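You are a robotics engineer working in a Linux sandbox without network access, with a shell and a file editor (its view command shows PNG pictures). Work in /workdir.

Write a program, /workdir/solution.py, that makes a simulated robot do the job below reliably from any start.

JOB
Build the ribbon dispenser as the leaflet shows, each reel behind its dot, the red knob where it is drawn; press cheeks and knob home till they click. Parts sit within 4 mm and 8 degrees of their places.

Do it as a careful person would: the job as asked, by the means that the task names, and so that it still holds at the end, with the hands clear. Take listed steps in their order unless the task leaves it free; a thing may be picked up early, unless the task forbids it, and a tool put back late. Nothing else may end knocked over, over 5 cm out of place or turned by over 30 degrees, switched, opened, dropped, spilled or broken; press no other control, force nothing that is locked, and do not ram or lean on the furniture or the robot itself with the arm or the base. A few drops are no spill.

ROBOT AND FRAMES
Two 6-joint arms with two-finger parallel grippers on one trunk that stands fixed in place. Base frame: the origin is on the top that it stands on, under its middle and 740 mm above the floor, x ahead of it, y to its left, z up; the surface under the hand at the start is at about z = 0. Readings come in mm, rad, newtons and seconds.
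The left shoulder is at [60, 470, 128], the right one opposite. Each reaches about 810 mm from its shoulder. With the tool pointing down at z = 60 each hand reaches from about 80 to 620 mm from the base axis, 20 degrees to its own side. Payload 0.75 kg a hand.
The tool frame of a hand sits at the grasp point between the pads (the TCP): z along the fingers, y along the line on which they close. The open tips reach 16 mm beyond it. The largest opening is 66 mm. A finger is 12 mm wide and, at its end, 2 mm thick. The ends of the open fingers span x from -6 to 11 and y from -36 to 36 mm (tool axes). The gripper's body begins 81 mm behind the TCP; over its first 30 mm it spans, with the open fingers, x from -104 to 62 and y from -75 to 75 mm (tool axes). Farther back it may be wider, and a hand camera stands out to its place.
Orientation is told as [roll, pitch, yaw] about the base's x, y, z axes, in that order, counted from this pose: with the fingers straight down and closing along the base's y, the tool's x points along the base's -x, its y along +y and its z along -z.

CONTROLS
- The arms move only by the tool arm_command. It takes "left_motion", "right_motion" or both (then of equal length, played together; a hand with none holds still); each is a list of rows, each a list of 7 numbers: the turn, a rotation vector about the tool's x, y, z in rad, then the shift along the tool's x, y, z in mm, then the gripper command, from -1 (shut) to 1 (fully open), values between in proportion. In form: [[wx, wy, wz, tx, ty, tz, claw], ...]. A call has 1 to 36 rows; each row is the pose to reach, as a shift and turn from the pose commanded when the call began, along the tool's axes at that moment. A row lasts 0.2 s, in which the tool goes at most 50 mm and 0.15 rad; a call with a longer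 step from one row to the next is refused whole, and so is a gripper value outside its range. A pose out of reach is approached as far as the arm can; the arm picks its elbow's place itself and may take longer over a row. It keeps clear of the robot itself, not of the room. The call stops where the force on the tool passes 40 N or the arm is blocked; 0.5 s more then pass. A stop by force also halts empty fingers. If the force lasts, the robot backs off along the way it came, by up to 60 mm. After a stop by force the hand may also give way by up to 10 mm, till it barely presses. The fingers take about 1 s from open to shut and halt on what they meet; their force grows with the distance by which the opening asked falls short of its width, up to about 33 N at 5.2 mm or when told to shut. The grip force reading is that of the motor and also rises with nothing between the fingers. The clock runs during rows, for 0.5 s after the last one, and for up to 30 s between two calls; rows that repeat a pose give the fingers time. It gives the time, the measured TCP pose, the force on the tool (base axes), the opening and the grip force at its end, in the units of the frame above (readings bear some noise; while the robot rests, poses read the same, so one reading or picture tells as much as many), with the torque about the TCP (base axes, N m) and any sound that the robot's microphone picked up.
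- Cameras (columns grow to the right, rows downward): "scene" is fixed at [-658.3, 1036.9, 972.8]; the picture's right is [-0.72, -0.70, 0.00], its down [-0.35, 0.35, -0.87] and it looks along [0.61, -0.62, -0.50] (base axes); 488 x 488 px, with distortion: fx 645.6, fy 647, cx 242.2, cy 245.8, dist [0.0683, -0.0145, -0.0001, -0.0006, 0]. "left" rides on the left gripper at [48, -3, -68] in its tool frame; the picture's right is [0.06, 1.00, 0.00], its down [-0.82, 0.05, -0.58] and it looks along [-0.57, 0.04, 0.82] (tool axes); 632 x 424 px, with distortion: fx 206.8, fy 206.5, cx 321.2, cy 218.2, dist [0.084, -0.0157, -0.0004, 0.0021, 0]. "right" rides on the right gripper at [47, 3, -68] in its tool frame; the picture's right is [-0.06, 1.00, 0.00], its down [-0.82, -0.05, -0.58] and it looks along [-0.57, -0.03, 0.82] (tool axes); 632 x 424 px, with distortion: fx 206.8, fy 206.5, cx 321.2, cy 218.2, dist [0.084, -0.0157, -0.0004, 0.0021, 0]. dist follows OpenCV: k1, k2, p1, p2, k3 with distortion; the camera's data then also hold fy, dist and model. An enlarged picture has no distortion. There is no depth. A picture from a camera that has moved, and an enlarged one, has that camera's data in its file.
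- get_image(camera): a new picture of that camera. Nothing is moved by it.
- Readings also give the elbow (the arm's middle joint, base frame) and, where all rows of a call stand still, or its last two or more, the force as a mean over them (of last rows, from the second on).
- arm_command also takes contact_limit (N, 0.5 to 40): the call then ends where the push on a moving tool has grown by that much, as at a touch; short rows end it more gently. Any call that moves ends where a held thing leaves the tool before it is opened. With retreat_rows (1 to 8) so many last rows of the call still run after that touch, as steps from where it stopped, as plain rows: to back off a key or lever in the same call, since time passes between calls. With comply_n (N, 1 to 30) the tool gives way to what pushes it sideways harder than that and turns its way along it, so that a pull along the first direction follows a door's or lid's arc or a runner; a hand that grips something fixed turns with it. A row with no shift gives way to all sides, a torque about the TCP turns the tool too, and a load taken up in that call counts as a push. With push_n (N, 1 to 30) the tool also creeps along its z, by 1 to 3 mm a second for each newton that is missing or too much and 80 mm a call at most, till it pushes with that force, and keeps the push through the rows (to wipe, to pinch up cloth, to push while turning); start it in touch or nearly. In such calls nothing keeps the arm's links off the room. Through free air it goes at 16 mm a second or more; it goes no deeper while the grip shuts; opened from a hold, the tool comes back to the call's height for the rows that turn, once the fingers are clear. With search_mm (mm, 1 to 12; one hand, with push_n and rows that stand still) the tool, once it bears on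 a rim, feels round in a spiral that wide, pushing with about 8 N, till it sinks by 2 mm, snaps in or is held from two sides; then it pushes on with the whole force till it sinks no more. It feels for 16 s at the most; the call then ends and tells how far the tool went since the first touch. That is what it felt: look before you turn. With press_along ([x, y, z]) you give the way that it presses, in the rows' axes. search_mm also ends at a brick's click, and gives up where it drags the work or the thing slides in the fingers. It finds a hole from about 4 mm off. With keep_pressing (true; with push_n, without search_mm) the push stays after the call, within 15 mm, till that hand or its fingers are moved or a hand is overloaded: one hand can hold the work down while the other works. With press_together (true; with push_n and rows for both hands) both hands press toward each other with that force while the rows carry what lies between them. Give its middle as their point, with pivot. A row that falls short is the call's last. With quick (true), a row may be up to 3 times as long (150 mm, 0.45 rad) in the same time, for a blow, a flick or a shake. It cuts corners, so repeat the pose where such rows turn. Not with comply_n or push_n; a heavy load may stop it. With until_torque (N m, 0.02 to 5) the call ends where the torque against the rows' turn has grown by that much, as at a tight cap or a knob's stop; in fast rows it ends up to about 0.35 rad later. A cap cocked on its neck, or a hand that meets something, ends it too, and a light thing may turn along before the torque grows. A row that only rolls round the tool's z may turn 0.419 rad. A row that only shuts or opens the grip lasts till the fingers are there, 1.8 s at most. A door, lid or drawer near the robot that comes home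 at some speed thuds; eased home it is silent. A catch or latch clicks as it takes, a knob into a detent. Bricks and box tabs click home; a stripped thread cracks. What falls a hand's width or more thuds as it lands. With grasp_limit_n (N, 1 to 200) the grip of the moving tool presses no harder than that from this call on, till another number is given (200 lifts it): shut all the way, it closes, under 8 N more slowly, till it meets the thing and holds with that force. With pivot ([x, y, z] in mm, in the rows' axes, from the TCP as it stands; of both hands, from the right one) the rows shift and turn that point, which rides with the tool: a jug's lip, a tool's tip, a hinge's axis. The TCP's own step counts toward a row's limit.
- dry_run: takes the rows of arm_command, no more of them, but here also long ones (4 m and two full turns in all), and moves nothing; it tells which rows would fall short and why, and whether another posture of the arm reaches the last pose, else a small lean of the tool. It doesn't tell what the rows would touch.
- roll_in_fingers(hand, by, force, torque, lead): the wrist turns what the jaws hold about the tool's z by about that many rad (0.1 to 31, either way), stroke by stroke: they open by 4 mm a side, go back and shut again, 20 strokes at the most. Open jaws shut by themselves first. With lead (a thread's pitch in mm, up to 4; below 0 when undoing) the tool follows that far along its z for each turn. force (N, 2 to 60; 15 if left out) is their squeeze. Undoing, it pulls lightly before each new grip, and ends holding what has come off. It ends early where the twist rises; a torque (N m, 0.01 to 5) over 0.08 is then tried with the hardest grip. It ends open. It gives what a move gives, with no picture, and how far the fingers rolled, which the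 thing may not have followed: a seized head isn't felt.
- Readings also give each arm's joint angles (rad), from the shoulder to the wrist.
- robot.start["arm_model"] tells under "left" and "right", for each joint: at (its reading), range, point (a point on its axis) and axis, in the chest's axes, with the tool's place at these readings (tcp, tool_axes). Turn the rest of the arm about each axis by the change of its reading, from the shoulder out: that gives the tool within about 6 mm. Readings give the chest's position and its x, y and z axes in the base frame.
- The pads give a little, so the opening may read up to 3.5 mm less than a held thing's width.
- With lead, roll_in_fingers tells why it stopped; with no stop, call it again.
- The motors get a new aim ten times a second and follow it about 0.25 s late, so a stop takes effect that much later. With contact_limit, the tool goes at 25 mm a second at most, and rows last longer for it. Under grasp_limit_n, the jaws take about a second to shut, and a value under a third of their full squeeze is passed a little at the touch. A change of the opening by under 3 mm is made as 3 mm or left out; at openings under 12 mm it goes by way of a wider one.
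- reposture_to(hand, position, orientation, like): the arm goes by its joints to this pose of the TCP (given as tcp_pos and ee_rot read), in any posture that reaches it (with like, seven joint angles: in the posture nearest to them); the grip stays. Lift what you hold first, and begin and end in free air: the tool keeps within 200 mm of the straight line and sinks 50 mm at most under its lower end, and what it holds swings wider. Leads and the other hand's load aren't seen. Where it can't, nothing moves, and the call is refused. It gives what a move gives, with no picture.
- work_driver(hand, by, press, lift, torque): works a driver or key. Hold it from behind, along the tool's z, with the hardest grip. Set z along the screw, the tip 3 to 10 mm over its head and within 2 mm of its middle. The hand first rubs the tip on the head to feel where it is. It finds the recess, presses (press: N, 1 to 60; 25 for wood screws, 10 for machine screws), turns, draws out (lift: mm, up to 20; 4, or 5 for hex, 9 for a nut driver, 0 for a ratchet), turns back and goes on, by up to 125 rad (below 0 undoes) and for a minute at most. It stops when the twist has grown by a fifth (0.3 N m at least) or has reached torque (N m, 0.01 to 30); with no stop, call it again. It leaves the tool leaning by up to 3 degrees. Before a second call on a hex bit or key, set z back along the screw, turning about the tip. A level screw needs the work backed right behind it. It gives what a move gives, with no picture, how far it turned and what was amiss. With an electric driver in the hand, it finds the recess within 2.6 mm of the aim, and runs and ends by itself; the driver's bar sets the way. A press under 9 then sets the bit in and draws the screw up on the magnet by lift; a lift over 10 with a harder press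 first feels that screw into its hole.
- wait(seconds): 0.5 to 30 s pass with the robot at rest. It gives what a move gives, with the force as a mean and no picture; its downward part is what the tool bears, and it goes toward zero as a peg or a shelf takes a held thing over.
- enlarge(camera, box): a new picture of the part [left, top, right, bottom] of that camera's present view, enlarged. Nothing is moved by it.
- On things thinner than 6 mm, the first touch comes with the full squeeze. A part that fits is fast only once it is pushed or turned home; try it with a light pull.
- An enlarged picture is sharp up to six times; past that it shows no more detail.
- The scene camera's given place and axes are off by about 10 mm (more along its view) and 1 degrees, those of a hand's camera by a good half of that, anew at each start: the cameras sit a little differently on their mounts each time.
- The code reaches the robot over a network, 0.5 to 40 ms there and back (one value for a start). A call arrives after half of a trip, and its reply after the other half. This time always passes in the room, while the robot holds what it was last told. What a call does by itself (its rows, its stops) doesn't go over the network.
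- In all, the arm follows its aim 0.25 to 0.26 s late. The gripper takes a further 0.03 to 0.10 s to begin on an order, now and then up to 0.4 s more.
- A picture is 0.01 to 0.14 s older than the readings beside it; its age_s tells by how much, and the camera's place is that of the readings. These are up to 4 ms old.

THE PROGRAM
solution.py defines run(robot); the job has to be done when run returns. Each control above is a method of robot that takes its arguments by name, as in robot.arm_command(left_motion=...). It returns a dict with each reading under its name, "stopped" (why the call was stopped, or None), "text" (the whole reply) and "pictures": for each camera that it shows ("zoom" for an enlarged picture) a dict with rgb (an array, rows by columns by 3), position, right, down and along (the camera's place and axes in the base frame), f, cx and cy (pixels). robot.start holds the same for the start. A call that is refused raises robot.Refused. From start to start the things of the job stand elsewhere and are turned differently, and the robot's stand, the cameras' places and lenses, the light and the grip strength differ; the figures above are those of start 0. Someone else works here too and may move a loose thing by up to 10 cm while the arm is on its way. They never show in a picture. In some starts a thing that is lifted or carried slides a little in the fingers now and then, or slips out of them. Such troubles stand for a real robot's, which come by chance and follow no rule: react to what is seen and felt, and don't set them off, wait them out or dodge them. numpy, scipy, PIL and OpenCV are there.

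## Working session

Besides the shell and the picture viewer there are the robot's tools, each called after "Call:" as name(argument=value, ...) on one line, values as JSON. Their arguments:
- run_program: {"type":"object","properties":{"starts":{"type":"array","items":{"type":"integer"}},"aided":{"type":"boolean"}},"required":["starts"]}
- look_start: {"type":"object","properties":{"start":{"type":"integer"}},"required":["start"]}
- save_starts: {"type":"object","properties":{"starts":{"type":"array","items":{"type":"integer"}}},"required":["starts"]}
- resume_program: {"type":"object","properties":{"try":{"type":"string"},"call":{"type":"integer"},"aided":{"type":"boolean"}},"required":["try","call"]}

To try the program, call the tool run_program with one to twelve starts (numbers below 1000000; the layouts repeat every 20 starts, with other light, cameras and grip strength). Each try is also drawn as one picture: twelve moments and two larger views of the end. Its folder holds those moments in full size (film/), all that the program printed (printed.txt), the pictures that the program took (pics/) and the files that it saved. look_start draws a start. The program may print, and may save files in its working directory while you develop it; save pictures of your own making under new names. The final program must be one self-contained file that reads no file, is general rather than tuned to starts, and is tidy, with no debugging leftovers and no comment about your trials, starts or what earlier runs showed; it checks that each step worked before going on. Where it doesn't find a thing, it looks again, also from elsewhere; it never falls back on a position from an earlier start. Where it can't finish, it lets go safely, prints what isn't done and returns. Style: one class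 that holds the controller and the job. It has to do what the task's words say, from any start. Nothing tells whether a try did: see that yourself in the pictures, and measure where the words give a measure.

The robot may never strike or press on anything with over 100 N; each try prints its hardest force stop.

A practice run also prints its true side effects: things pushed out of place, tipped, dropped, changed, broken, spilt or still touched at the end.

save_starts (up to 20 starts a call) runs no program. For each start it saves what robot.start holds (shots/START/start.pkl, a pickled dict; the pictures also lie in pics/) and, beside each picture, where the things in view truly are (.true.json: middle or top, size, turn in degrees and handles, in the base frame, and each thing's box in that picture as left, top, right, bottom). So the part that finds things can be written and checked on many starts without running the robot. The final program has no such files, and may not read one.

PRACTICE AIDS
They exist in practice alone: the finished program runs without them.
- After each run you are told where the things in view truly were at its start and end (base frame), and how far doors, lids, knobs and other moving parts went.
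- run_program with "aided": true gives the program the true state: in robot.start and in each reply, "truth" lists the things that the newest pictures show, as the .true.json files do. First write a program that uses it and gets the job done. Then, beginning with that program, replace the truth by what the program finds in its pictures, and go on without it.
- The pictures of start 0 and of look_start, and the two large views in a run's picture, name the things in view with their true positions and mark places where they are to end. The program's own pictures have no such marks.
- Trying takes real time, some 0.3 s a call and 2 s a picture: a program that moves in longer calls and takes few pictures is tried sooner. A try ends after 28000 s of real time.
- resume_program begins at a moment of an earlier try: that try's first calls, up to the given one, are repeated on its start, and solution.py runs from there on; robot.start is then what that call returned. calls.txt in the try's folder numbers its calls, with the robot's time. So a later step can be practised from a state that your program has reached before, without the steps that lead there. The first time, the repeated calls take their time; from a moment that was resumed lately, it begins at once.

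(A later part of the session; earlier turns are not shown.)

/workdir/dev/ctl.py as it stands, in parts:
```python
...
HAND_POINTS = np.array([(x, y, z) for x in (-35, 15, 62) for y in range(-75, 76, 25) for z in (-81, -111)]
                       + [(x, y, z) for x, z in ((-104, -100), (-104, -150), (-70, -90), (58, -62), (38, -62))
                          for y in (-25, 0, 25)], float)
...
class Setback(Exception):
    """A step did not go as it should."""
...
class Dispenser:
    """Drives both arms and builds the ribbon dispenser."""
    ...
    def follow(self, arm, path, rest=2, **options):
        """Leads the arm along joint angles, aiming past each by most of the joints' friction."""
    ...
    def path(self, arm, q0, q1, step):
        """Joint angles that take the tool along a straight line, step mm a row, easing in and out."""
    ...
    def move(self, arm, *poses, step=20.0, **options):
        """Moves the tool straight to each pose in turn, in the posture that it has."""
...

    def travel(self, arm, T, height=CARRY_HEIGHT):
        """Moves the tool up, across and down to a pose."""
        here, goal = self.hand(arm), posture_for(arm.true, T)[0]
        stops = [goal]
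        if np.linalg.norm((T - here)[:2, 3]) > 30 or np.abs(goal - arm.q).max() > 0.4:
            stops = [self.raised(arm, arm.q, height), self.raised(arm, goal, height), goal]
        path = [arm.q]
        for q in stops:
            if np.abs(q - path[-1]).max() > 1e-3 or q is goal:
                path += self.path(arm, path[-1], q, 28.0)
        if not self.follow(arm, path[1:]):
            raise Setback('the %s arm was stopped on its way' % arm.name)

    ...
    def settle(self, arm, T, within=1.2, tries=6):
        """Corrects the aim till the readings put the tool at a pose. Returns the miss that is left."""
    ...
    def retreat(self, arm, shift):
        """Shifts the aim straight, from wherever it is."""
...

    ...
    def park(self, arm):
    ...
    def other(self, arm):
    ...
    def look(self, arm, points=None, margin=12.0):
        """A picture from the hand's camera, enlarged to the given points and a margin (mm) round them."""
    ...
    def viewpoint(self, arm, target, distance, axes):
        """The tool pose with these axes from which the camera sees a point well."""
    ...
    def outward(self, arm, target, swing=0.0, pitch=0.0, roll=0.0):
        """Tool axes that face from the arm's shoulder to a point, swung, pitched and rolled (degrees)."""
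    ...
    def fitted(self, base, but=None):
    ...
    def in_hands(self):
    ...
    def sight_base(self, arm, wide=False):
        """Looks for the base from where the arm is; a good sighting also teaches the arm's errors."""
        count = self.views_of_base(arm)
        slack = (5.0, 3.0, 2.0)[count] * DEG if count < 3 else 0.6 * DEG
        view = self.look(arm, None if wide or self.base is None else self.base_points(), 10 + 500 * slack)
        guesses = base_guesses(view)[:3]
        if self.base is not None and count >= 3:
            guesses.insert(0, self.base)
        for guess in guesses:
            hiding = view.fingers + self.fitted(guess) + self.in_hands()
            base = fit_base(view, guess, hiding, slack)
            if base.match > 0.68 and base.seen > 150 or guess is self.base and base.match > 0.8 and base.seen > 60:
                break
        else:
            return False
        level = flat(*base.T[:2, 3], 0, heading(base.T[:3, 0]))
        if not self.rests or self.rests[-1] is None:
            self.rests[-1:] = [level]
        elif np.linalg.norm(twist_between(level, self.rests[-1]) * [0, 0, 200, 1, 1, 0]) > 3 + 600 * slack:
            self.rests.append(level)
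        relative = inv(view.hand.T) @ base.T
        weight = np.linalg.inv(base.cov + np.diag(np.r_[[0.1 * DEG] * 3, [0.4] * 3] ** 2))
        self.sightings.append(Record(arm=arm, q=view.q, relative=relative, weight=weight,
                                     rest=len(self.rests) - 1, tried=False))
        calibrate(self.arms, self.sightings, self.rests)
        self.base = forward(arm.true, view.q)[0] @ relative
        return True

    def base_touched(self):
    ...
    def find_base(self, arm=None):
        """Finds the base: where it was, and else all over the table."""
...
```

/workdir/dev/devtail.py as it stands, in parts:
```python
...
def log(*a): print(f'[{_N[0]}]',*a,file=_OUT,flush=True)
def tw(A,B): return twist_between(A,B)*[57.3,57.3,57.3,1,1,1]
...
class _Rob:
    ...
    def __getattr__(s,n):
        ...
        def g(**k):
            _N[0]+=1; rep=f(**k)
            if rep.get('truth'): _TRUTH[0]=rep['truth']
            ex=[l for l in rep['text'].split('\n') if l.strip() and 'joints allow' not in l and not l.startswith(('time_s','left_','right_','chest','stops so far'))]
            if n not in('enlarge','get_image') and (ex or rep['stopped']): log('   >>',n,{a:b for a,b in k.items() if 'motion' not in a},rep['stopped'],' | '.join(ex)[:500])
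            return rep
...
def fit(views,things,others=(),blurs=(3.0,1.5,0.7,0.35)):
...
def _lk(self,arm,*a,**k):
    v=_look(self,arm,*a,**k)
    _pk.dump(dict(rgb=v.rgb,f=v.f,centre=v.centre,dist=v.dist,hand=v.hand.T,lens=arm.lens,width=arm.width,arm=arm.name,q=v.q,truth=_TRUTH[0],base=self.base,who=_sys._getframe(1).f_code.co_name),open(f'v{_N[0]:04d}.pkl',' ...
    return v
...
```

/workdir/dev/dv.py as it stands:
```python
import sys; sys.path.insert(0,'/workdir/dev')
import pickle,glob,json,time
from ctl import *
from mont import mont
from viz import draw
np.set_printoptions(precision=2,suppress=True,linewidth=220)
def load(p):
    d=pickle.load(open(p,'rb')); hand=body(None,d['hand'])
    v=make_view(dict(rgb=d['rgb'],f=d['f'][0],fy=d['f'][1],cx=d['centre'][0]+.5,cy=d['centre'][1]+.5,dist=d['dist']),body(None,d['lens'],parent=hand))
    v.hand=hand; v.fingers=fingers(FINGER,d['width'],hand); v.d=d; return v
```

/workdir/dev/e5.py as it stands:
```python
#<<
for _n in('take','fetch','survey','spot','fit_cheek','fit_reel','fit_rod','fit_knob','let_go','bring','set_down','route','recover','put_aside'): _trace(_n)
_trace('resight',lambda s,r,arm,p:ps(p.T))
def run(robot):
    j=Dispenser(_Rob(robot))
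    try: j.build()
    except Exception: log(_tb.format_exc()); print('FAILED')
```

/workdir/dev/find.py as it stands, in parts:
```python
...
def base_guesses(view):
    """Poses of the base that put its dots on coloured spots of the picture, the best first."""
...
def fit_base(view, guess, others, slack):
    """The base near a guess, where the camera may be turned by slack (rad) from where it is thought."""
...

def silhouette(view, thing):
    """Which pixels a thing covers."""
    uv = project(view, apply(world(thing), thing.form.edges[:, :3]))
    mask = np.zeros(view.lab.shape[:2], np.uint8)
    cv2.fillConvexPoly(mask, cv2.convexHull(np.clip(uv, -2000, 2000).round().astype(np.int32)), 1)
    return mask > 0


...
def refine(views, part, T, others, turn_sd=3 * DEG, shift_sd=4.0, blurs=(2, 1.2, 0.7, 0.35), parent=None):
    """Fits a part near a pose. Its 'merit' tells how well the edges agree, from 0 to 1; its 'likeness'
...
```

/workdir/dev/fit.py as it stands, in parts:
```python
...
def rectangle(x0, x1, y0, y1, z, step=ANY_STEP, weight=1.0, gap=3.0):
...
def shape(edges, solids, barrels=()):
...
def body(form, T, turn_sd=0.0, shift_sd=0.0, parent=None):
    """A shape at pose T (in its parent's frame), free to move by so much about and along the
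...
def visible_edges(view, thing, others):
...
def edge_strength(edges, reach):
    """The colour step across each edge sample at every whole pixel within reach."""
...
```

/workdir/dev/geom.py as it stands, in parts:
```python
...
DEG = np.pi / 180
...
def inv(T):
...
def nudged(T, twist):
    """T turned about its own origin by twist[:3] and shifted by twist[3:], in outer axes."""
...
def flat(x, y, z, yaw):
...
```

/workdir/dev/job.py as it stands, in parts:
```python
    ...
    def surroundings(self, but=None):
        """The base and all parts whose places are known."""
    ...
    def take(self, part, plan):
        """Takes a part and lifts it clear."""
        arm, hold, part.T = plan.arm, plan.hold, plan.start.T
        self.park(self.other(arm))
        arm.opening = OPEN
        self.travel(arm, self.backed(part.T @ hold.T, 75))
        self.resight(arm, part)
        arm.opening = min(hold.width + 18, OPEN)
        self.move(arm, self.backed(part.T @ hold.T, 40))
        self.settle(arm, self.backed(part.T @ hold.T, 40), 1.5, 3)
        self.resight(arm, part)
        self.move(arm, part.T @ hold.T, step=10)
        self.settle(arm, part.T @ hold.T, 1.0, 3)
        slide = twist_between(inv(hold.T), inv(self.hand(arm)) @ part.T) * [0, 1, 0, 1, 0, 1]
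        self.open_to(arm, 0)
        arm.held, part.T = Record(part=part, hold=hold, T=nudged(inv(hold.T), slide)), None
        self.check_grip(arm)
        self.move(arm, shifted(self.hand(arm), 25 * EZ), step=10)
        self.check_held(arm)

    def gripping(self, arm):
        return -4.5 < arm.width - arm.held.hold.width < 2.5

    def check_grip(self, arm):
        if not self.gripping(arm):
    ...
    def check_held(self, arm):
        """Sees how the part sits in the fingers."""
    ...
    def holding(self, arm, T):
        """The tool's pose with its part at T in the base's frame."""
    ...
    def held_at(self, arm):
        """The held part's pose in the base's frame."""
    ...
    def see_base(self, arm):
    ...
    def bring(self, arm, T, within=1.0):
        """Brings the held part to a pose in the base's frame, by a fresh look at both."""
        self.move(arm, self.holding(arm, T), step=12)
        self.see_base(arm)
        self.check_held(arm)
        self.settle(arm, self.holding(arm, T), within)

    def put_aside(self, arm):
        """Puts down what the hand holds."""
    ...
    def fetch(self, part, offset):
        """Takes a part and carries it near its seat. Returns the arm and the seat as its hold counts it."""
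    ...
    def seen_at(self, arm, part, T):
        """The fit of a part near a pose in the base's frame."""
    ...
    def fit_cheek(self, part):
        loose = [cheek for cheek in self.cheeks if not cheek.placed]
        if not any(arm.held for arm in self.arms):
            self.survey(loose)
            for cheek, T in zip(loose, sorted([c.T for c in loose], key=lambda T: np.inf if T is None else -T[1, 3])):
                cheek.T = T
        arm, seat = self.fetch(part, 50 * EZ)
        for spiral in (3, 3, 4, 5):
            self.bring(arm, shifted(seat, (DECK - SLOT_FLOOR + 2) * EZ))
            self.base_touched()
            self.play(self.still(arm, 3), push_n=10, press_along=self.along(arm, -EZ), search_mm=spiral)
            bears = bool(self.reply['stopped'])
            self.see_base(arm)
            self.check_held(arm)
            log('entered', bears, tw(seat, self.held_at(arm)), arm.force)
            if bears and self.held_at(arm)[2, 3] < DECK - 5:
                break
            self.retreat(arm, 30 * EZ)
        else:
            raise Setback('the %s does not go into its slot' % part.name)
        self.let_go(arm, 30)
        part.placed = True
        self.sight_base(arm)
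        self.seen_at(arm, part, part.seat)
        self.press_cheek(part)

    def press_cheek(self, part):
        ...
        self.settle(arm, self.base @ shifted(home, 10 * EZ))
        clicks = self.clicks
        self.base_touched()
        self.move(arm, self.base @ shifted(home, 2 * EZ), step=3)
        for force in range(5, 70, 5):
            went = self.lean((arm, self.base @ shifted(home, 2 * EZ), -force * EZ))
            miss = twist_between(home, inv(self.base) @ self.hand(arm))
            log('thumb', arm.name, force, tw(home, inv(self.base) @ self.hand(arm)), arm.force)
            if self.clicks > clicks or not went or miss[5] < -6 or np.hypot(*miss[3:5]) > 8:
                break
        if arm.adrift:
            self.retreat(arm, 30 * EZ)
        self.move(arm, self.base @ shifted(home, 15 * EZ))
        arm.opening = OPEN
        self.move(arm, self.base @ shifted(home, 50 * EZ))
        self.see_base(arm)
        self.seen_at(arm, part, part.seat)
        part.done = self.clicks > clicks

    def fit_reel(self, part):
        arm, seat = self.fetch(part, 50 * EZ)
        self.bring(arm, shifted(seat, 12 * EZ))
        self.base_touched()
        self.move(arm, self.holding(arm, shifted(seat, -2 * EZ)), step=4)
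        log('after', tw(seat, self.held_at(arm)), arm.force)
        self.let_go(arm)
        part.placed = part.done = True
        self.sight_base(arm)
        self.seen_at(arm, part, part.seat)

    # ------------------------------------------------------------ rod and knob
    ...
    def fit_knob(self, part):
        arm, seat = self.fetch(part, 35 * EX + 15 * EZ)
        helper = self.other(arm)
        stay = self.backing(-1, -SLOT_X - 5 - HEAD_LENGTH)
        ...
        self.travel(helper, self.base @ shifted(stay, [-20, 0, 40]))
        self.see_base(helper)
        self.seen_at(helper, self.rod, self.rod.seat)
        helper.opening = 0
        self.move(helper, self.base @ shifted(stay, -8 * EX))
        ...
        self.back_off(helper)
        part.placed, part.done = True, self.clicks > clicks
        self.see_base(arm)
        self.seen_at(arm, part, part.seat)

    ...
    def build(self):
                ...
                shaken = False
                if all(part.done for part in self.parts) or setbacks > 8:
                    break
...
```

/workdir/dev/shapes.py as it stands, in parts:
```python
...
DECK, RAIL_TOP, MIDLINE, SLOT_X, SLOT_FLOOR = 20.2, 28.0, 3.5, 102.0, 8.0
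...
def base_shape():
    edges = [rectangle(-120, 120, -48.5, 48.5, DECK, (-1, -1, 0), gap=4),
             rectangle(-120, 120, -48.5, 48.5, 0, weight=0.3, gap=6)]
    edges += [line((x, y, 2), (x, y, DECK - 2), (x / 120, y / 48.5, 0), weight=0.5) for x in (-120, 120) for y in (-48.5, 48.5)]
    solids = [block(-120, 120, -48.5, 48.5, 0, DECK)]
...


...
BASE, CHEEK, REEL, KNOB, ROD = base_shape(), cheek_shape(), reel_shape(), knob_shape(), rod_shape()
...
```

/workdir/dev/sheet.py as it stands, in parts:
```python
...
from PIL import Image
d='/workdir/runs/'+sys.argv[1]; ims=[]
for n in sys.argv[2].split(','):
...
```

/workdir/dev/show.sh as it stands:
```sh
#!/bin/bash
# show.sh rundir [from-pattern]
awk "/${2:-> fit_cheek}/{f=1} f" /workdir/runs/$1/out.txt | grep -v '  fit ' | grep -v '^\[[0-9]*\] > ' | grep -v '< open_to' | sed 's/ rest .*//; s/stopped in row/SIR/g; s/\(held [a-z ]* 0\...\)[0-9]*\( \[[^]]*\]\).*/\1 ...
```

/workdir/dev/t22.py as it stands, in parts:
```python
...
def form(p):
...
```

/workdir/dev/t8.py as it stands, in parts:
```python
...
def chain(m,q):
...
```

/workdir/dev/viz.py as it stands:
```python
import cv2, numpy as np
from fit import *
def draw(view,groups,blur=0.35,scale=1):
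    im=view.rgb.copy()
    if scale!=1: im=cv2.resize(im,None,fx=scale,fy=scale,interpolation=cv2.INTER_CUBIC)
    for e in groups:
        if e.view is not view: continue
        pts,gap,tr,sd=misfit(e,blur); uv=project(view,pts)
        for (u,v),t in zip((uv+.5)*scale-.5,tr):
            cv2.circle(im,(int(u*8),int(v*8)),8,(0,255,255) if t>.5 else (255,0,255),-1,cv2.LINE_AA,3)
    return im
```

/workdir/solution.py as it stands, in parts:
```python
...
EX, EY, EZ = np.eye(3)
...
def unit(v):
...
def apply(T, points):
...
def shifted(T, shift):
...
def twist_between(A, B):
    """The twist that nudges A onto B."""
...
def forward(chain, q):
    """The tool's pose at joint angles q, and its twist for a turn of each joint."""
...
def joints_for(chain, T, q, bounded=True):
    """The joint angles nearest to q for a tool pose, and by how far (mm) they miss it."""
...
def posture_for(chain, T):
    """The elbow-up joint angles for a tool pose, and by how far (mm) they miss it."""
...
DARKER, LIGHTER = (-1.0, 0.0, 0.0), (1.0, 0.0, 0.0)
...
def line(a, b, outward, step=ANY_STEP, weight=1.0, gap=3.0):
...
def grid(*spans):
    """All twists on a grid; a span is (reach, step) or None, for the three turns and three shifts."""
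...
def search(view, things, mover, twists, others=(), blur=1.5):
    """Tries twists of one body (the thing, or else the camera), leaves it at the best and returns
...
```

View /workdir/pics/m.png

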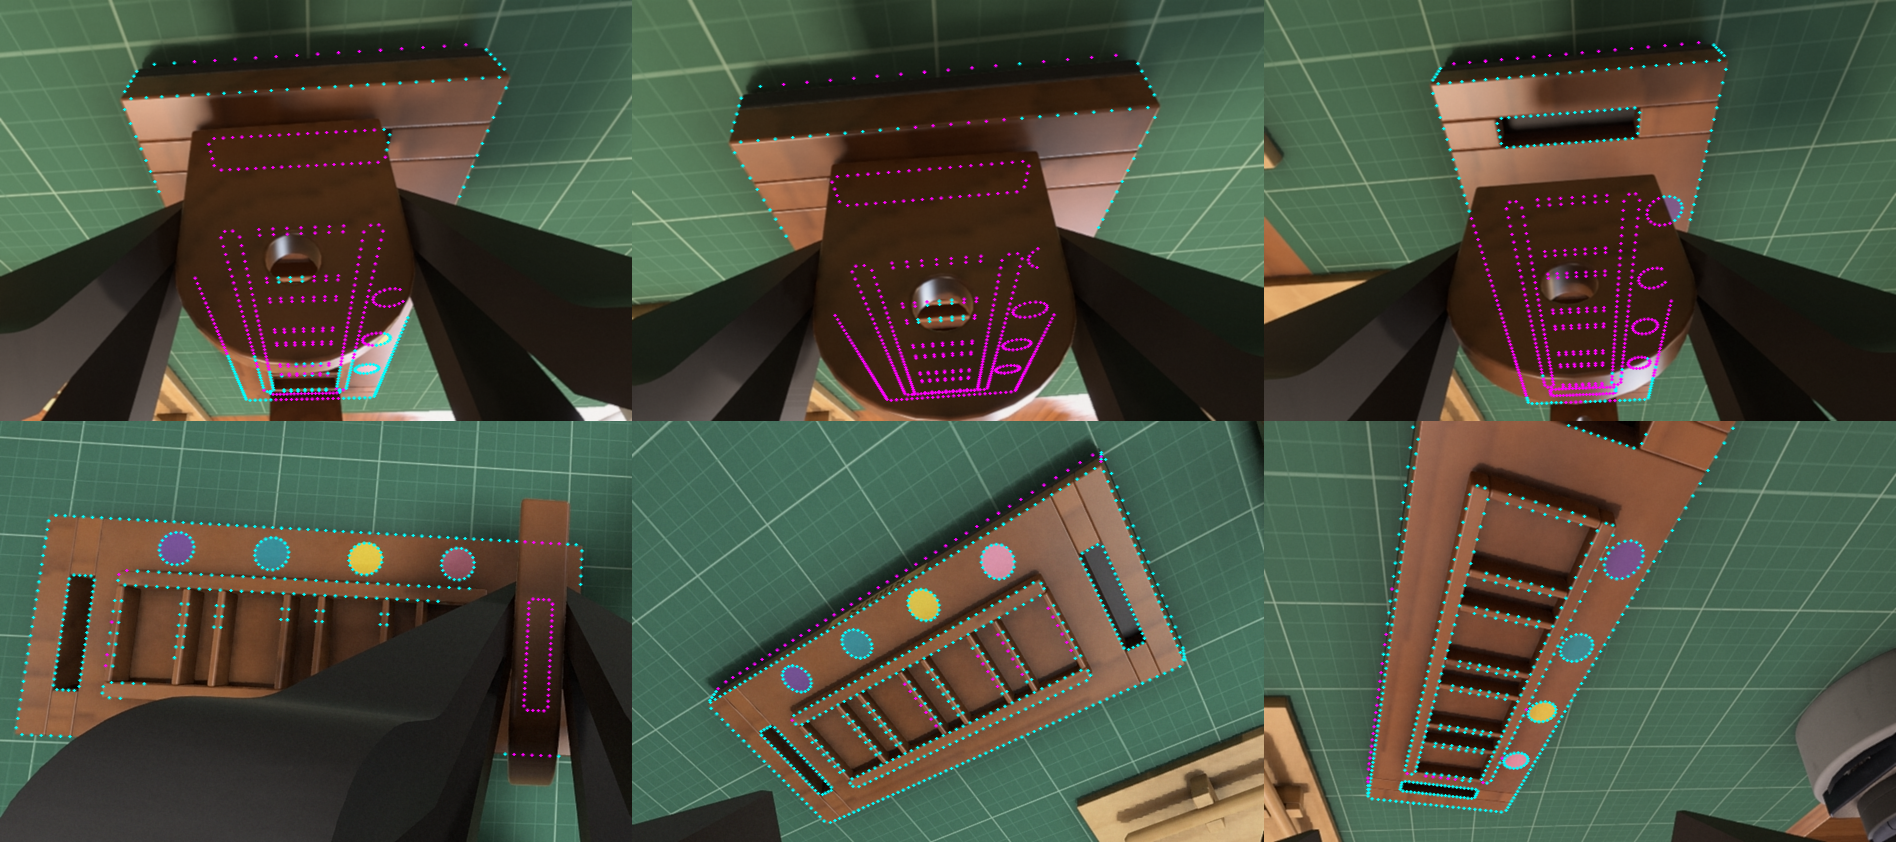

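```bash
cd /workdir/dev; cat > t24.py <<'E'
from dv import *
import sys
for p in ['019_start10/v0145','019_start10/v0151','019_start10/v0137','019_start13/v0359','018_start13/v0020']:
    v=load('/workdir/runs/'+p+'.pkl')
    B=v.d['base']
    if 'start10' in p: B=flat(246.8,-84.6,0,-91.3*DEG)
    b=body(BASE,B,np.array([.6,.6,2])*DEG,(4,4,2))
    g=fit([v],[b],v.fingers,(1.2,.7,.35))
    r=[]
    for z in np.arange(2,12.1,.5):
        s=shape([rectangle(-120,120,-48.5,48.5,z,DARKER,gap=6)],BASE.solids[:1]); t=body(s,b.T)
        e=visible_edges(v,t,v.fingers); st=edge_strength(e,1); r.append(np.median(st[:,2]))
    print(p,np.round(r,1))
print(np.arange(2,12.1,.5))
E
python3 t24.py
```

```text
019_start10/v0145 [0.  0.  0.  0.  0.3 0.2 0.3 0.3 0.6 1.3 2.5 3.4 3.4 2.7 1.9 0.6 0.  0.  0.  0.  0.2]
019_start10/v0151 [0.  0.  0.  0.  0.  0.  0.  0.1 0.2 0.7 2.  2.9 2.6 0.  0.  0.  0.3 0.2 0.3 0.2 0.1]
019_start10/v0137 [0.9 1.  1.  0.9 0.7 0.6 0.7 0.9 1.3 1.9 2.7 3.1 3.3 3.1 2.7 2.  1.5 1.  0.6 0.2 0. ]
019_start13/v0359 [1.1 1.3 1.4 1.6 1.7 1.8 2.  2.3 2.7 3.4 3.9 4.2 4.6 4.9 5.  5.  4.8 4.4 3.9 3.2 2.7]
018_start13/v0020 [0.  0.  0.  0.  0.  0.  0.  0.  3.3 3.7 4.2 4.5 4.7 4.9 5.1 5.3 5.5 5.6 5.6 5.8 6. ]
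[ 2.   2.5  3.   3.5  4.   4.5  5.   5.5  6.   6.5  7.   7.5  8.   8.5  9.   9.5 10.  10.5 11.  11.5 12. ]
```

```bash
cd /workdir/dev; cat > ed.py <<'E'
def sub(f,a,b,n=1):
    s=open(f).read(); assert s.count(a)>=1,(f,a); open(f,'w').write(s.replace(a,b) if n==0 else s.replace(a,b,n))
def method(f,name,new):
    import re
    s=open(f).read()
    m=re.search(r'^    def %s\(.*?(?=^    def |^    # ----|\Z)'%name,s,re.S|re.M); assert m,name
    open(f,'w').write(s[:m.start()]+(new.strip('\n')+'\n\n' if new.strip() else '')+s[m.end():])
def func(f,name,new):
    import re
    s=open(f).read()
    m=re.search(r'^def %s\(.*?(?=^\S|\Z)'%name,s,re.S|re.M); assert m,name
    open(f,'w').write(s[:m.start()]+(new.strip('\n')+'\n\n\n' if new.strip() else '')+s[m.end():])
E
python3 - <<'E'
from ed import *
sub('shapes.py','rectangle(-120, 120, -48.5, 48.5, 0, weight=0.3, gap=6)]','rectangle(-120, 120, -48.5, 48.5, 7.7, DARKER, 0.5, 6)]')
sub('shapes.py','line((x, y, 2), (x, y, DECK - 2)','line((x, y, 8), (x, y, DECK - 1)')
sub('find.py','def silhouette(','''def track_base(view, guess, others):
    """The base near where it was, for a camera whose place is well known."""
    base = body(BASE, guess, np.array([0.6, 0.6, 3]) * DEG, (6, 6, 2))
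    search(view, [base], base, grid(None, None, (3 * DEG, 0.75 * DEG), (9, 1), (9, 1), None), others, 1.0)
    fit([view], [base], others, (1.2, 0.7, 0.35))
    return base


def silhouette(''')
sub('ctl.py','''        guesses = base_guesses(view)[:3]
        if self.base is not None and count >= 3:
            guesses.insert(0, self.base)
        for guess in guesses:
            hiding = view.fingers + self.fitted(guess) + self.in_hands()
            base = fit_base(view, guess, hiding, slack)
            if base.match > 0.68 and base.seen > 150 or guess is self.base and base.match > 0.8 and base.seen > 60:
                break
        else:
            return False
''','''        for guess in [self.base] * (count >= 3) + base_guesses(view)[:3]:
            hiding = view.fingers + self.fitted(guess) + self.in_hands()
            base = track_base(view, guess, hiding) if guess is self.base else fit_base(view, guess, hiding, slack)
            if base.match > 0.66 and base.seen > 150 or guess is self.base and base.match > 0.75 and base.seen > 50:
                break
        else:
            return False
''')
method('ctl.py','strain','''
    def room(self, arm, q):
        """How far (mm) the arm is from meeting the robot's own body."""
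        T = forward(arm.chain, q)[0]
        wrist = apply(T, -200 * EZ)
        forearm = wrist + 150 * unit((arm.chain.points[0] - wrist) * [1, 1, 0])
        return min(np.hypot(*apply(T, HAND_POINTS)[:, :2].T).min() - 85, np.hypot(*wrist[:2]) - 178,
                   np.hypot(*forearm[:2]) - 150, np.hypot(wrist[0], wrist[2] - 128) - 178)

    def strain(self, arm, T, floor=12.0):
        """How awkward a tool pose is for an arm: 0 if easy, infinite if it is not to be had."""
        q, miss = posture_for(arm.true, T)
        room = self.room(arm, q)
        if miss > 0.5 or room < 0 or apply(T, HAND_POINTS)[:, 2].min() < floor:
            return np.inf
        return (max(0.0, 1.0 - q[2]) * 3 + max(0.0, 0.6 - abs(q[4])) * 4 + max(0.0, q[4] - 1.6) * 4
                + max(0.0, abs(q[5]) - 2.5) * 3 + max(0.0, 25 - room) / 15)

    def clear_of_body(self, arm, q):
        """Joint angles with the tool moved ahead as far as the robot's body needs."""
        for _ in range(4):
            lack = -self.room(arm, q)
            if lack <= 0:
                break
            q = joints_for(arm.true, shifted(forward(arm.true, q)[0], (lack + 1) * EX), q)[0]
        return q
''')
sub('ctl.py','''                path += self.path(arm, path[-1], q, 28.0)
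        if not self.follow(arm, path[1:]):''','''                path += self.path(arm, path[-1], q, 28.0)
        if not self.follow(arm, [self.clear_of_body(arm, q) for q in path[1:-1]] + [goal]):''')
sub('job.py','''        self.move(arm, self.holding(arm, T), step=12)
        self.see_base(arm)
        self.check_held(arm)
''','''        self.move(arm, self.holding(arm, T), step=12)
        self.check_held(arm)
        self.see_base(arm)
''')
sub('job.py','''            self.see_base(arm)
            self.check_held(arm)
            log('entered', bears, tw(seat, self.held_at(arm)), arm.force)
            if bears and self.held_at(arm)[2, 3] < DECK - 5:
                break''','''            self.check_held(arm)
            self.sight_base(arm)
            log('entered', bears, tw(seat, self.held_at(arm)), arm.force)
            miss = twist_between(seat, self.held_at(arm))[3:]
            if miss[2] < 7 and (bears or np.hypot(*miss[:2]) < 1.5):
                break''')
E
cat >> devtail.py <<'E'

_SH={n:globals()[n] for n in('BASE','CHEEK','REEL','KNOB','ROD','FINGER','FINGER_OUTLINE','HOLDER')}
class _P(_pk.Pickler):
    def persistent_id(s,o):
        for n,f in _SH.items():
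            if o is f: return n
class _U(_pk.Unpickler):
    def persistent_load(s,n): return _SH[n]
_ns=Dispenser.next_step
def _next(self):
    _P(open(f'state{_N[0]:04d}.pk','wb')).dump({k:v for k,v in vars(self).items() if k!='robot'}); log('STATE',[p.name for p in self.parts if not p.done][:1])
    return _ns(self)
Dispenser.next_step=_next
def resumed(robot,path):
    j=Dispenser.__new__(Dispenser); j.__dict__.update(_U(open(path,'rb')).load()); j.robot=_Rob(robot); _N[0]=int(path[-7:-3]); return j
E
sed -i "s/base=self.base,who=/base=self.base,held=[(a.held.part.name,self.hand(a)@a.held.T) for a in self.arms if a.held],placed=[p.name for p in self.parts if p.placed],who=/" devtail.py
cat > mk.sh <<'E'
#!/bin/bash
# mk.sh [statefile] : dev build
cd /workdir/dev
if [ -n "$1" ]; then sed "s#j=Dispenser(_Rob(robot))#j=resumed(robot,'/workdir/runs/$1')#" e5.py > e5r.py; python3 build.py geom kin fit shapes find grips ctl job devtail e5r $2
else python3 build.py geom kin fit shapes find grips ctl job devtail e5; fi
python3 -m pyflakes ../solution.py 2>/dev/null | grep -v 'imported but\|redefinition' | head; python3 -c "import ast;ast.parse(open('../solution.py').read())"
E
chmod +x mk.sh; ./mk.sh
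```

```text
(no output)
```

Call:
run_program(starts=[13,10])

```text
start 13: the program ran to its end; ended at 1497 s after 1047 calls; force stops 40, the hardest at 43 N; side effects: none; picture: runs/020_start13/film.png
truly, at the start (base frame, mm): dispenser base middle [253.0, -42.0, 14.0], turned -102.0 degrees; satin reel middle [421.0, -218.0, 36.0], turned 180.0 degrees; satin reel middle [421.0, -106.0, 36.0], turned 180.0 degrees; satin reel middle [421.0, -274.0, 36.0], turned 180.0 degrees; satin reel middle [421.0, -162.0, 36.0], turned 180.0 degrees; dispenser rod middle [384.0, 141.0, 27.0], turned 0.0 degrees; end cheek middle [463.0, 120.0, 39.0], turned -90.0 degrees; end cheek middle [463.0, 45.0, 39.0], turned -90.0 degrees; rod knob middle [461.0, 222.0, 19.0], turned 75.0 degrees; parts board middle [430.0, 140.0, 14.0], turned -90.0 degrees; reel rack middle [420.0, -190.0, 8.0], turned -90.0 degrees; dispenser leaflet middle [623.0, -50.0, 133.0], turned -88.0 degrees; teal t-shirt middle [331.0, 523.0, 36.0], its own corners (two of the hem, then the upper outer ends) [[335.0, 444.0, 5.0], [327.0, 516.0, 5.0], [429.0, 572.0, 5.0], [254.0, 468.0, 5.0]], the middle of its top edge [354.0, 607.0, 9.0], 20% lying open; washing tub middle [340.0, 520.0, 35.0], turned 0.0 degrees
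truly, at the end (base frame, mm): dispenser base middle [247.0, -29.0, 14.0], turned -90.0 degrees; satin reel middle [421.0, -218.0, 36.0], turned 180.0 degrees; satin reel middle [421.0, -106.0, 36.0], turned 180.0 degrees; satin reel middle [421.0, -274.0, 36.0], turned 180.0 degrees; satin reel middle [421.0, -162.0, 36.0], turned 180.0 degrees; dispenser rod middle [384.0, 142.0, 27.0], turned 0.0 degrees; end cheek middle [250.0, 73.0, 39.0], turned -90.0 degrees; end cheek middle [463.0, 46.0, 39.0], turned -90.0 degrees; rod knob middle [461.0, 223.0, 19.0], turned 75.0 degrees; teal t-shirt middle [331.0, 523.0, 36.0], its own corners (two of the hem, then the upper outer ends) [[335.0, 444.0, 5.0], [327.0, 516.0, 5.0], [429.0, 572.0, 5.0], [254.0, 468.0, 5.0]], the middle of its top edge [354.0, 607.0, 9.0], 20% lying open; washing tub middle [340.0, 520.0, 35.0], turned 0.0 degrees; checked napkin middle [309.0, -634.0, 20.0], its own corners [[237.0, -585.0, 1.0], [278.0, -693.0, 1.0], [277.0, -670.0, 38.0], [365.0, -513.0, 3.0]], 22% lying open; reel rack middle [420.0, -190.0, 8.0], turned -90.0 degrees; parts board middle [430.0, 141.0, 14.0], turned -90.0 degrees
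Not done: ['pink cheek', 'purple cheek', 'pink reel', 'yellow reel', 'teal reel', 'purple reel', 'rod', 'knob']

start 10: the program ran to its end; ended at 1525 s after 1024 calls; force stops 39, the hardest at 42 N; side effects: none; picture: runs/020_start10/film.png
truly, at the start (base frame, mm): dispenser base middle [240.0, -81.0, 14.0], turned 102.0 degrees; satin reel middle [421.0, -318.0, 36.0], turned 180.0 degrees; satin reel middle [421.0, -206.0, 36.0], turned 180.0 degrees; satin reel middle [421.0, -374.0, 36.0], turned 180.0 degrees; satin reel middle [421.0, -262.0, 36.0], turned 180.0 degrees; dispenser rod middle [384.0, 41.0, 27.0], turned 0.0 degrees; end cheek middle [463.0, 20.0, 39.0], turned -90.0 degrees; end cheek middle [463.0, -55.0, 39.0], turned -90.0 degrees; rod knob middle [483.0, 167.0, 19.0], turned -48.0 degrees; parts board middle [430.0, 40.0, 14.0], turned -90.0 degrees; reel rack middle [420.0, -290.0, 8.0], turned -90.0 degrees; dispenser leaflet middle [620.0, -256.0, 133.0], turned -92.0 degrees; teal t-shirt middle [331.0, 423.0, 36.0], its own corners (two of the hem, then the upper outer ends) [[335.0, 344.0, 5.0], [327.0, 416.0, 5.0], [429.0, 472.0, 5.0], [254.0, 368.0, 5.0]], the middle of its top edge [354.0, 507.0, 9.0], 20% lying open; washing tub middle [340.0, 420.0, 35.0], turned 0.0 degrees
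truly, at the end (base frame, mm): dispenser base middle [252.0, -83.0, 14.0], turned -91.0 degrees; satin reel middle [421.0, -318.0, 36.0], turned 180.0 degrees; satin reel middle [421.0, -206.0, 36.0], turned 180.0 degrees; satin reel middle [421.0, -374.0, 36.0], turned 180.0 degrees; satin reel middle [421.0, -262.0, 36.0], turned 180.0 degrees; dispenser rod middle [384.0, 42.0, 27.0], turned 0.0 degrees; end cheek middle [257.0, 19.0, 39.0], turned -91.0 degrees; end cheek middle [253.0, -185.0, 39.0], turned -91.0 degrees; rod knob middle [483.0, 168.0, 19.0], turned -48.0 degrees; teal t-shirt middle [331.0, 423.0, 36.0], its own corners (two of the hem, then the upper outer ends) [[335.0, 344.0, 5.0], [327.0, 416.0, 5.0], [429.0, 472.0, 5.0], [254.0, 368.0, 5.0]], the middle of its top edge [354.0, 507.0, 9.0], 20% lying open; washing tub middle [340.0, 420.0, 35.0], turned 0.0 degrees; reel rack middle [420.0, -290.0, 8.0], turned -90.0 degrees; checked napkin middle [309.0, -734.0, 20.0], its own corners [[237.0, -685.0, 1.0], [278.0, -793.0, 1.0], [277.0, -770.0, 38.0], [365.0, -613.0, 3.0]], 22% lying open; dispenser leaflet middle [620.0, -256.0, 133.0], turned -92.0 degrees
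Not done: ['purple cheek', 'pink reel', 'yellow reel', 'teal reel', 'purple reel', 'rod', 'knob']
```

```bash
cd /workdir/dev; ./show.sh 020_start13 '> fit_cheek' 260 | grep -v 'resight\|settle\|sight_base' | head -50; echo;  ./show.sh 020_start10 'fit_cheek purple' 260 | grep -v 'resight\|settle\|sight_base' | head -40
```

```text
[75] plan pink cheek True 0.0 left 50 (461.9,118.1,38.9) z[-0.03 0. -1. ] yaw 90.0 (244.4,71.1,45.1) z[-0. -0. -1.] yaw 90.0
[89] held pink cheek 0.88 [-0.19 0.67 0.06 0.96 0.06 -1.79]
[92] held pink cheek 0.92 [-0.06 0.02 0.16 0.05 0.03 -0.16]
[94] held pink cheek 0.91 [ 0.04 -0.01 -0.04 0.02 -0.01 0.02]
[101] >> arm_command {'push_n': 10, 'press_along': [0.03680768018289018, 0.014450716195175212, 0.9992178798845627], 'search_mm': 3} SIR 3 (left hand): it sank and bears again, or is held from two sides; the commanded pose is now the measured one the left tool 
[102] held pink cheek 0.96 [ 0.06 0.89 0.21 0.65 -0. -0.86]
[103] entered True [ 0.7 -0.51 -0.36 0.09 0.09 0.68] [-1.4 -1.4 4.6]
[107] seat pink cheek 0.9 [ 0.21 -0.21 0.22 0.61 -0.03 0.15]
[111] seat pink cheek 0.88 [ 0.35 -0.35 0.57 0.69 -0.12 -0.17]
[118] thumb left 5 [ 0.02 -0.06 -0.03 -0.02 0.57 3.59] [0.2 0. 0.7]
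[119] thumb left 10 [-0.17 0.33 -0.04 -1.63 0.1 0.83] [0.8 0.1 3.2]
[120] thumb left 15 [-0.06 0.34 -0.15 -1.53 0.2 0.64] [-0.3 -0.3 10.1]
[121] thumb left 20 [-0.06 0.34 -0.15 -1.53 0.11 0.54] [ 0.2 -0.2 13.7]
[122] thumb left 25 [-0.06 0.34 -0.15 -1.53 0.11 0.44] [ 1. -1.1 18.4]
[123] thumb left 30 [-0.06 0.34 -0.15 -1.43 0.01 0.34] [ 0. -1. 21.8]
[124] thumb left 35 [-0.06 0.34 -0.15 -1.43 0.01 0.34] [ 0. -0.8 25.3]
[125] thumb left 40 [-0.05 0.33 0.14 -1.24 -0.09 0.03] [ 0.1 -0.7 30.4]
[126] thumb left 45 [-0.05 0.33 0.08 -1.34 -0.19 -0.07] [ 0.4 -1.1 32. ]
[127] >> arm_command {} SIR 6 (left hand): the force on the tool passed its limit at 41 N (the readings are from after the stop); the commanded pose is now the measured one SIR 6 (left hand): the force on the tool passed its limit at 41 N (the readings are fro
[127] thumb left 50 [ 0.01 0.34 0.2 -1.33 0.11 0.54] [0.6 0.1 4.1]
[133] seat pink cheek 0.89 [ 0.39 -0.32 0.44 0.66 0. -0.22]
[133] STATE ['pink cheek']
[136] seat pink cheek 0.9 [ 0.43 -0.28 0.5 0.71 -0.01 -0.2 ]
[141] thumb left 5 [ 0.23 0.14 -0.16 0.16 1.42 0.85] [0. 0.1 1.2]
[142] thumb left 10 [ 0.24 0.14 -0.16 0.26 1.32 0.55] [ 0.6 -0.6 6.5]
[143] thumb left 15 [ 0.12 0.19 -0.1 0.26 1.32 0.45] [ 0.4 -1. 10.3]
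[144] thumb left 20 [ 0.12 0.31 -0.1 0.26 1.23 0.36] [ 0.2 -1.2 14.5]
[145] thumb left 25 [ 0.12 0.31 -0.1 0.36 1.23 0.36] [ 0.7 -1.5 19.7]
[146] thumb left 30 [ 0.12 0.31 -0.1 0.36 1.23 0.26] [ 0.6 -2. 22.2]
[147] thumb left 35 [ 0.12 0.19 -0.1 0.36 1.22 0.15] [ 0.5 -0.6 30.9]
[148] thumb left 40 [ 0.12 0.31 -0.1 0.36 1.13 0.16] [ 0.2 0.1 31.2]
[149] thumb left 45 [ 0.12 0.19 -0.1 0.36 1.12 0.05] [ 1. -2.1 36.7]
[150] >> arm_command {} SIR 5 (left hand): the force on the tool passed its limit at 41 N (the readings are from after the stop); the commanded pose is now the measured one SIR 5 (left hand): the force on the tool passed its limit at 41 N (the readings are fro
[150] thumb left 50 [ 0.24 0.2 -0.1 0.26 1.42 0.65] [-0.7 -0.1 3.8]
[156] seat pink cheek 0.9 [ 0.26 -0.33 0.63 0.65 -0.12 -0.23]
[156] STATE ['pink cheek']
[159] seat pink cheek 0.89 [ 0.32 -0.3 0.48 0.63 -0. -0.28]
[163] thumb left 5 [-0.07 -0.1 0.04 1.04 0.58 0.97] [-0.4 -0.5 0.7]
[164] thumb left 10 [-0.08 0.02 -0.07 0.44 0.39 0.68] [ 0. -0.4 5.5]
[165] thumb left 15 [ 0.1 -0.27 -0.08 0.34 0.28 0.56] [ 1.1 -1.4 14.1]
[166] thumb left 20 [ 0.1 -0.27 -0.08 0.34 0.28 0.46] [ 1. -0.4 16.5]
[167] thumb left 25 [ 0.04 -0.21 -0.08 0.43 0.29 0.36] [ 0.4 -1.2 18.6]
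[168] thumb left 30 [ 0.04 -0.21 -0.08 0.43 0.19 0.26] [ 0.9 -0.6 23.6]
[169] thumb left 35 [ 0.04 -0.21 -0.08 0.53 0.19 0.26] [ 0. 0.3 25.4]
[170] thumb left 40 [ 0.04 -0.21 -0.08 0.53 0.09 0.16] [ 0.6 -1.7 31.8]
[171] thumb left 45 [ 0.04 -0.21 -0.08 0.63 0.09 0.16] [ 0.9 -3.3 33.5]
[172] >> arm_command {} SIR 6 (left hand): the force on the tool passed its limit at 40 N (the readings are from after the stop); the commanded pose is now the measured one SIR 6 (left hand): the force on the tool passed its limit at 40 N (the readings are fro
[172] thumb left 50 [ 0.1 -0.21 -0.08 0.44 0.39 0.67] [-1. 0.6 5.2]
[178] seat pink cheek 0.89 [ 0.36 -0.3 0.51 0.64 0.02 -0.11]
[178] STATE ['pink cheek']

[133] plan purple cheek True 0.09 right 50 (460.5,-58.1,43.6) z[-0. 0.21 -0.98] yaw -90.7 (248.2,-183.4,45.9) z[-0. 0.2 -0.98] yaw -91.5
[142] held purple cheek 0.84 [-0.01 1.11 -0.63 1.69 -0.1 -0.57]
[145] held purple cheek 0.92 [ 0.21 -0.14 -0.02 0.12 -0.03 -0.12]
[147] held purple cheek 0.95 [-0.04 0.07 -0.01 0.06 0.03 -0.04]
[154] >> arm_command {'push_n': 10, 'press_along': [0.24105999777843137, 0.035403471081276505, 0.9698642542678123], 'search_mm': 3} SIR 3 (right hand): it sank and bears again, or is held from two sides; the commanded pose is now the measured one the right too
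[155] held purple cheek 0.88 [ 0.11 3.15 0.3 1.3 -0.02 -1.27]
[156] entered True [ 0.56 -2.46 -0.24 -0.93 -0.03 0.8 ] [-0.8 -2.2 -0.5]
[160] seat purple cheek 0.91 [-0.06 0.32 -0.68 -0.85 -0.03 -0.09]
[164] seat purple cheek 0.88 [ 0.09 0.11 -0.4 -0.35 0.14 -0.37]
[170] thumb right 5 [ 0.4 0.4 0.13 -1.71 0.97 3.6 ] [ 0.4 0.6 -0.1]
[171] thumb right 10 [ 0.17 -0.01 0.14 -0.2 0.2 1.05] [ 0.7 -0.5 1.1]
[172] thumb right 15 [ 0.12 -0.13 -0.15 0.01 -0.19 0.67] [1.2 1. 7.3]
[173] thumb right 20 [ 0.01 -0.02 -0.26 -0.01 -0.2 0.58] [ 0.4 0.5 11.1]
[174] thumb right 25 [ 0. -0.01 -0.15 -0.01 -0.2 0.48] [ 0.6 0.1 14.4]
[175] thumb right 30 [ 0.01 -0.02 -0.26 -0.1 -0.3 0.38] [ 1. 0.6 20.2]
[176] thumb right 35 [ 0.01 -0.02 -0.21 -0.2 -0.3 0.38] [ 1.1 1.5 23.5]
[177] thumb right 40 [ 0.01 0.04 -0.21 -0.3 -0.3 0.27] [ 0.4 0.8 30.9]
[178] thumb right 45 [ 0.01 -0.02 -0.21 -0.2 -0.4 0.28] [ 0.1 2.2 31.3]
[179] thumb right 50 [ 0.01 -0.02 -0.21 -0.29 -0.5 0.17] [ 1.8 2.8 36.7]
[180] >> arm_command {} SIR 5 (right hand): the force on the tool passed its limit at 40 N (the readings are from after the stop); the commanded pose is now the measured one SIR 5 (right hand): the force on the tool passed its limit at 40 N (the readings are f
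[180] thumb right 55 [ 0.12 -0.02 -0.21 -0.19 -0.2 0.66] [ 1.1 -0.3 5. ]
[186] seat purple cheek 0.9 [-0.03 0.2 -0.37 -0.49 0.04 -0.52]
[186] STATE ['purple cheek']
[189] seat purple cheek 0.89 [ 0.1 0.15 -0.33 -0.37 0.2 -0.5 ]
[195] thumb right 5 [ 0.2 0.29 0.04 -0.77 0.62 3.81] [0.2 0.8 0.6]
[196] thumb right 10 [-0.14 -0.12 0.04 0.54 -0.25 1.09] [ 0.1 -0.1 0.9]
[197] thumb right 15 [-0.14 -0.12 0.04 0.64 -0.35 0.69] [0.3 1. 6.3]
[198] thumb right 20 [-0.14 -0.12 0.04 0.54 -0.35 0.59] [ 0.5 1.7 10.3]
[199] thumb right 25 [-0.14 -0.12 0.04 0.84 -0.34 0.39] [-0.5 1.6 15.8]
[200] thumb right 30 [-0.25 -0.11 0.04 0.73 -0.35 0.3 ] [ 1.3 1.3 20.8]
[201] thumb right 35 [-0.25 -0.12 0.04 0.63 -0.45 0.3 ] [ 0.3 1.7 24.1]
[202] thumb right 40 [-0.26 0. 0.04 0.63 -0.45 0.19] [ 0.4 2.1 29.7]
[203] thumb right 45 [-0.14 -0.12 0.15 0.55 -0.54 0.19] [ 0.1 2.7 32.3]
[204] thumb right 50 [-0.14 -0.12 0.15 0.55 -0.54 0.09] [-0.3 2.6 35.5]
[205] >> arm_command {} SIR 5 (right hand): the force on the tool passed its limit at 41 N (the readings are from after the stop); the commanded pose is now the measured one SIR 5 (right hand): the force on the tool passed its limit at 41 N (the readings are f
[205] thumb right 55 [-0.02 -0.12 0.15 0.66 -0.24 0.57] [-1. -0.8 6.3]
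[211] seat purple cheek 0.89 [ 0.02 0.18 -0.37 -0.5 0.1 -0.51]
[211] STATE ['purple cheek']
[214] seat purple cheek 0.89 [ 0.01 0.15 -0.34 -0.44 0.07 -0.61]
[218] thumb right 5 [ 0.16 0.17 0.13 -0.41 0.66 2.17] [-0.7 0.4 1.1]
```

```bash
cd /workdir/runs; grep '^\[101\]' 020_start13/out.txt | cut -c1-900; grep '^\[154\]' 020_start10/out.txt | cut -c100-900; grep -h heard 020*/out.txt 018*/out.txt| cut -c1-50,200-600 | head; for d in 020_start13 020_start10; do ls -l --time-style=full-iso $d | sort -k7 | awk '{print $7,$9}' | sed -n '3p;4p;100p;200p;$p'; done; ls 020_start13 | grep -v '^[fv][0-9]\|state'; ls 020_start13/pics | wc -l
```

```text
[101]    >> arm_command {'push_n': 10, 'press_along': [0.03680768018289018, 0.014450716195175212, 0.9992178798845627], 'search_mm': 3} stopped in row 3 (left hand): it sank and bears again, or is held from two sides; the commanded pose is now the measured one the left tool went since the first touch: [-1.4, 2.7, -12.4] | heard: snap | stopped in row 3 (left hand): it sank and bears again, or is held from two sides; the commanded pose is now the measured one
.9698642542678123], 'search_mm': 3} stopped in row 3 (right hand): it sank and bears again, or is held from two sides; the commanded pose is now the measured one the right tool went since the first touch: [-1.7, -0.2, -12.6] | heard: snap | stopped in row 3 (right hand): it sank and bears again, or is held from two sides; the commanded pose is now the measured one
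[129]    >> arm_command {} None heard: snap
[154]    >> arm_command {'push_n': 10, 'press_alonld from two sides; the commanded pose is now the measured one the right tool went since the first touch: [-1.7, -0.2, -12.6] | heard: snap | stopped in row 3 (right hand): it sank and bears again, or is held from two sides; the commanded pose is now the measured one
[101]    >> arm_command {'push_n': 10, 'press_alond from two sides; the commanded pose is now the measured one the left tool went since the first touch: [-1.4, 2.7, -12.4] | heard: snap | stopped in row 3 (left hand): it sank and bears again, or is held from two sides; the commanded pose is now the measured one
[118]    >> arm_command {} None heard: snap
[161]    >> arm_command {} None heard: snap
00:00:00.000000000 film.png
19:18:15.361000378 solution.py
19:24:05.317119199 v0095.pkl
19:33:05.371271439 v0345.pkl
19:57:20.579051428 film
00:00:00.000000000 film.png
19:18:12.184342187 solution.py
19:24:09.128740191 f0086_0062.jpg
19:32:53.343515766 f0297_0109.jpg
19:58:34.543054131 film
calls.txt
film
film.png
out.txt
pics
play.pkl
printed.txt
solution.py
402
```

```bash
cd /workdir/dev; python3 - <<'E'
from ed import *
sub('job.py','''        self.check_held(arm)
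        self.see_base(arm)
        self.settle(arm, self.holding(arm, T), within)''','''        self.check_held(arm)
        self.sight_base(arm)
        self.settle(arm, self.holding(arm, T), within)''')
method('job.py','seen_at','''
    def seated(self, view, part):
        """Whether a view shows the part on its seat."""
        thing = refine([view], part, part.seat, view.fingers + self.surroundings(part), parent=body(None, self.base))
        miss = twist_between(part.seat, thing.T)
        log('seat', part.name, round(thing.likeness, 2), round(thing.merit, 2), tw(part.seat, thing.T))
        return thing.merit > 0.62 and np.linalg.norm(miss[3:]) < 3.5 and np.linalg.norm(miss[:3]) < 7 * DEG

    def confirm(self, arm, part):
        self.sight_base(arm)
        if not self.seated(self.look(arm, apply(self.base @ part.seat, part.form.edges[::5, :3]), 14), part):
            raise Setback('the %s is not seen on its seat' % part.name)

    def inspect(self):
        """Looks over the parts on the base. Those that are not on their seats are to be fitted again."""
        doubtful = [part for part in self.parts if part.placed]
        middle = self.base[:3, 3] + 40 * EZ
        for swing, pitch in ((0, 25), (40, 15), (-40, 15)):
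            for arm in self.arms:
                T = self.viewpoint(arm, middle, 260, self.outward(arm, middle, swing, pitch))
                if doubtful and not arm.held and self.strain(arm, T) < np.inf:
                    self.park(self.other(arm))
                    self.travel(arm, T)
                    self.see_base(arm)
                    view = self.look(arm, apply(self.base, [(x, y, 40) for x in (-125, 125) for y in (-25, 30)]), 20)
                    doubtful = [part for part in doubtful if not self.seated(view, part)]
        for part in doubtful:
            part.placed, part.done, part.near = False, False, apply(self.base @ part.seat, part.form.middle)
''')
sub('job.py','''        arm, seat = self.fetch(part, 50 * EZ)
        for spiral in (3, 3, 4, 5):
''','''        arm, seat = self.fetch(part, 50 * EZ)
        clicks = self.clicks
        for spiral in (3, 3, 4, 5):
''')
sub('job.py','''            if miss[2] < 7 and (bears or np.hypot(*miss[:2]) < 1.5):
                break
            self.retreat(arm, 30 * EZ)
''','''            if self.clicks > clicks or miss[2] < 7 and (bears or np.hypot(*miss[:2]) < 1.5):
                break
            self.retreat(arm, 35 * EZ)
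            self.check_held(arm)
            self.see_base(arm)
''')
sub('job.py','''        part.placed = True
        self.sight_base(arm)
        self.seen_at(arm, part, part.seat)
        self.press_cheek(part)
''','''        part.placed, part.done = True, self.clicks > clicks
        self.confirm(arm, part)
''')
sub('job.py','''        self.see_base(arm)
        self.seen_at(arm, part, part.seat)
        arm.opening = 12
''','''        self.confirm(arm, part)
        arm.opening = 12
''')
sub('job.py','''            if self.clicks > clicks or not went or miss[5] < -6 or np.hypot(*miss[3:5]) > 8:
                break
''','''            part.done = self.clicks > clicks or arm.force[2] > 30 and abs(miss[5]) < 1
            if part.done or not went or miss[5] < -6 or np.hypot(*miss[3:5]) > 8:
                break
''')
sub('job.py','''        self.see_base(arm)
        self.seen_at(arm, part, part.seat)
        part.done = self.clicks > clicks
''','''        self.confirm(arm, part)
        if not part.done:
            raise Setback('the %s has not clicked' % part.name)
''')
sub('job.py','''        part.placed = part.done = True
        self.sight_base(arm)
        self.seen_at(arm, part, part.seat)
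''','''        part.placed = part.done = True
        self.confirm(arm, part)
''')
sub('job.py','''        self.sight_base(arm)
        if self.seen_at(arm, part, part.seat).merit < 0.6:
            raise RuntimeError('rod')
''','''        self.inspect()
        if not part.done:
            raise RuntimeError('rod')
''')
sub('job.py','''        self.see_base(helper)
        self.seen_at(helper, self.rod, self.rod.seat)
''','''        self.confirm(helper, self.rod)
''')
sub('job.py','''        self.see_base(arm)
        self.seen_at(arm, part, part.seat)

''','''        self.inspect()
        raise RuntimeError('knob')

''')
sub('job.py','''            self.base_touched()
            self.find_base()
''','''            self.base_touched()
            self.find_base()
        for arm in self.arms:
            if arm.held:
                arm.held.setbacks += 1
                if arm.held.setbacks > 1:
                    self.put_aside(arm)
        if self.station is not None:
            self.inspect()
''')
sub('job.py','T=nudged(inv(hold.T), slide)), None','T=nudged(inv(hold.T), slide), setbacks=0), None')
sub('job.py','setbacks > 8','setbacks > 4')
sub('devtail.py',"            _N[0]+=1; rep=f(**k)","            _N[0]+=1\n            if _N[0]>750: raise RuntimeError('too long')\n            rep=f(**k)")
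E
./mk.sh
```

```text
(no output)
```

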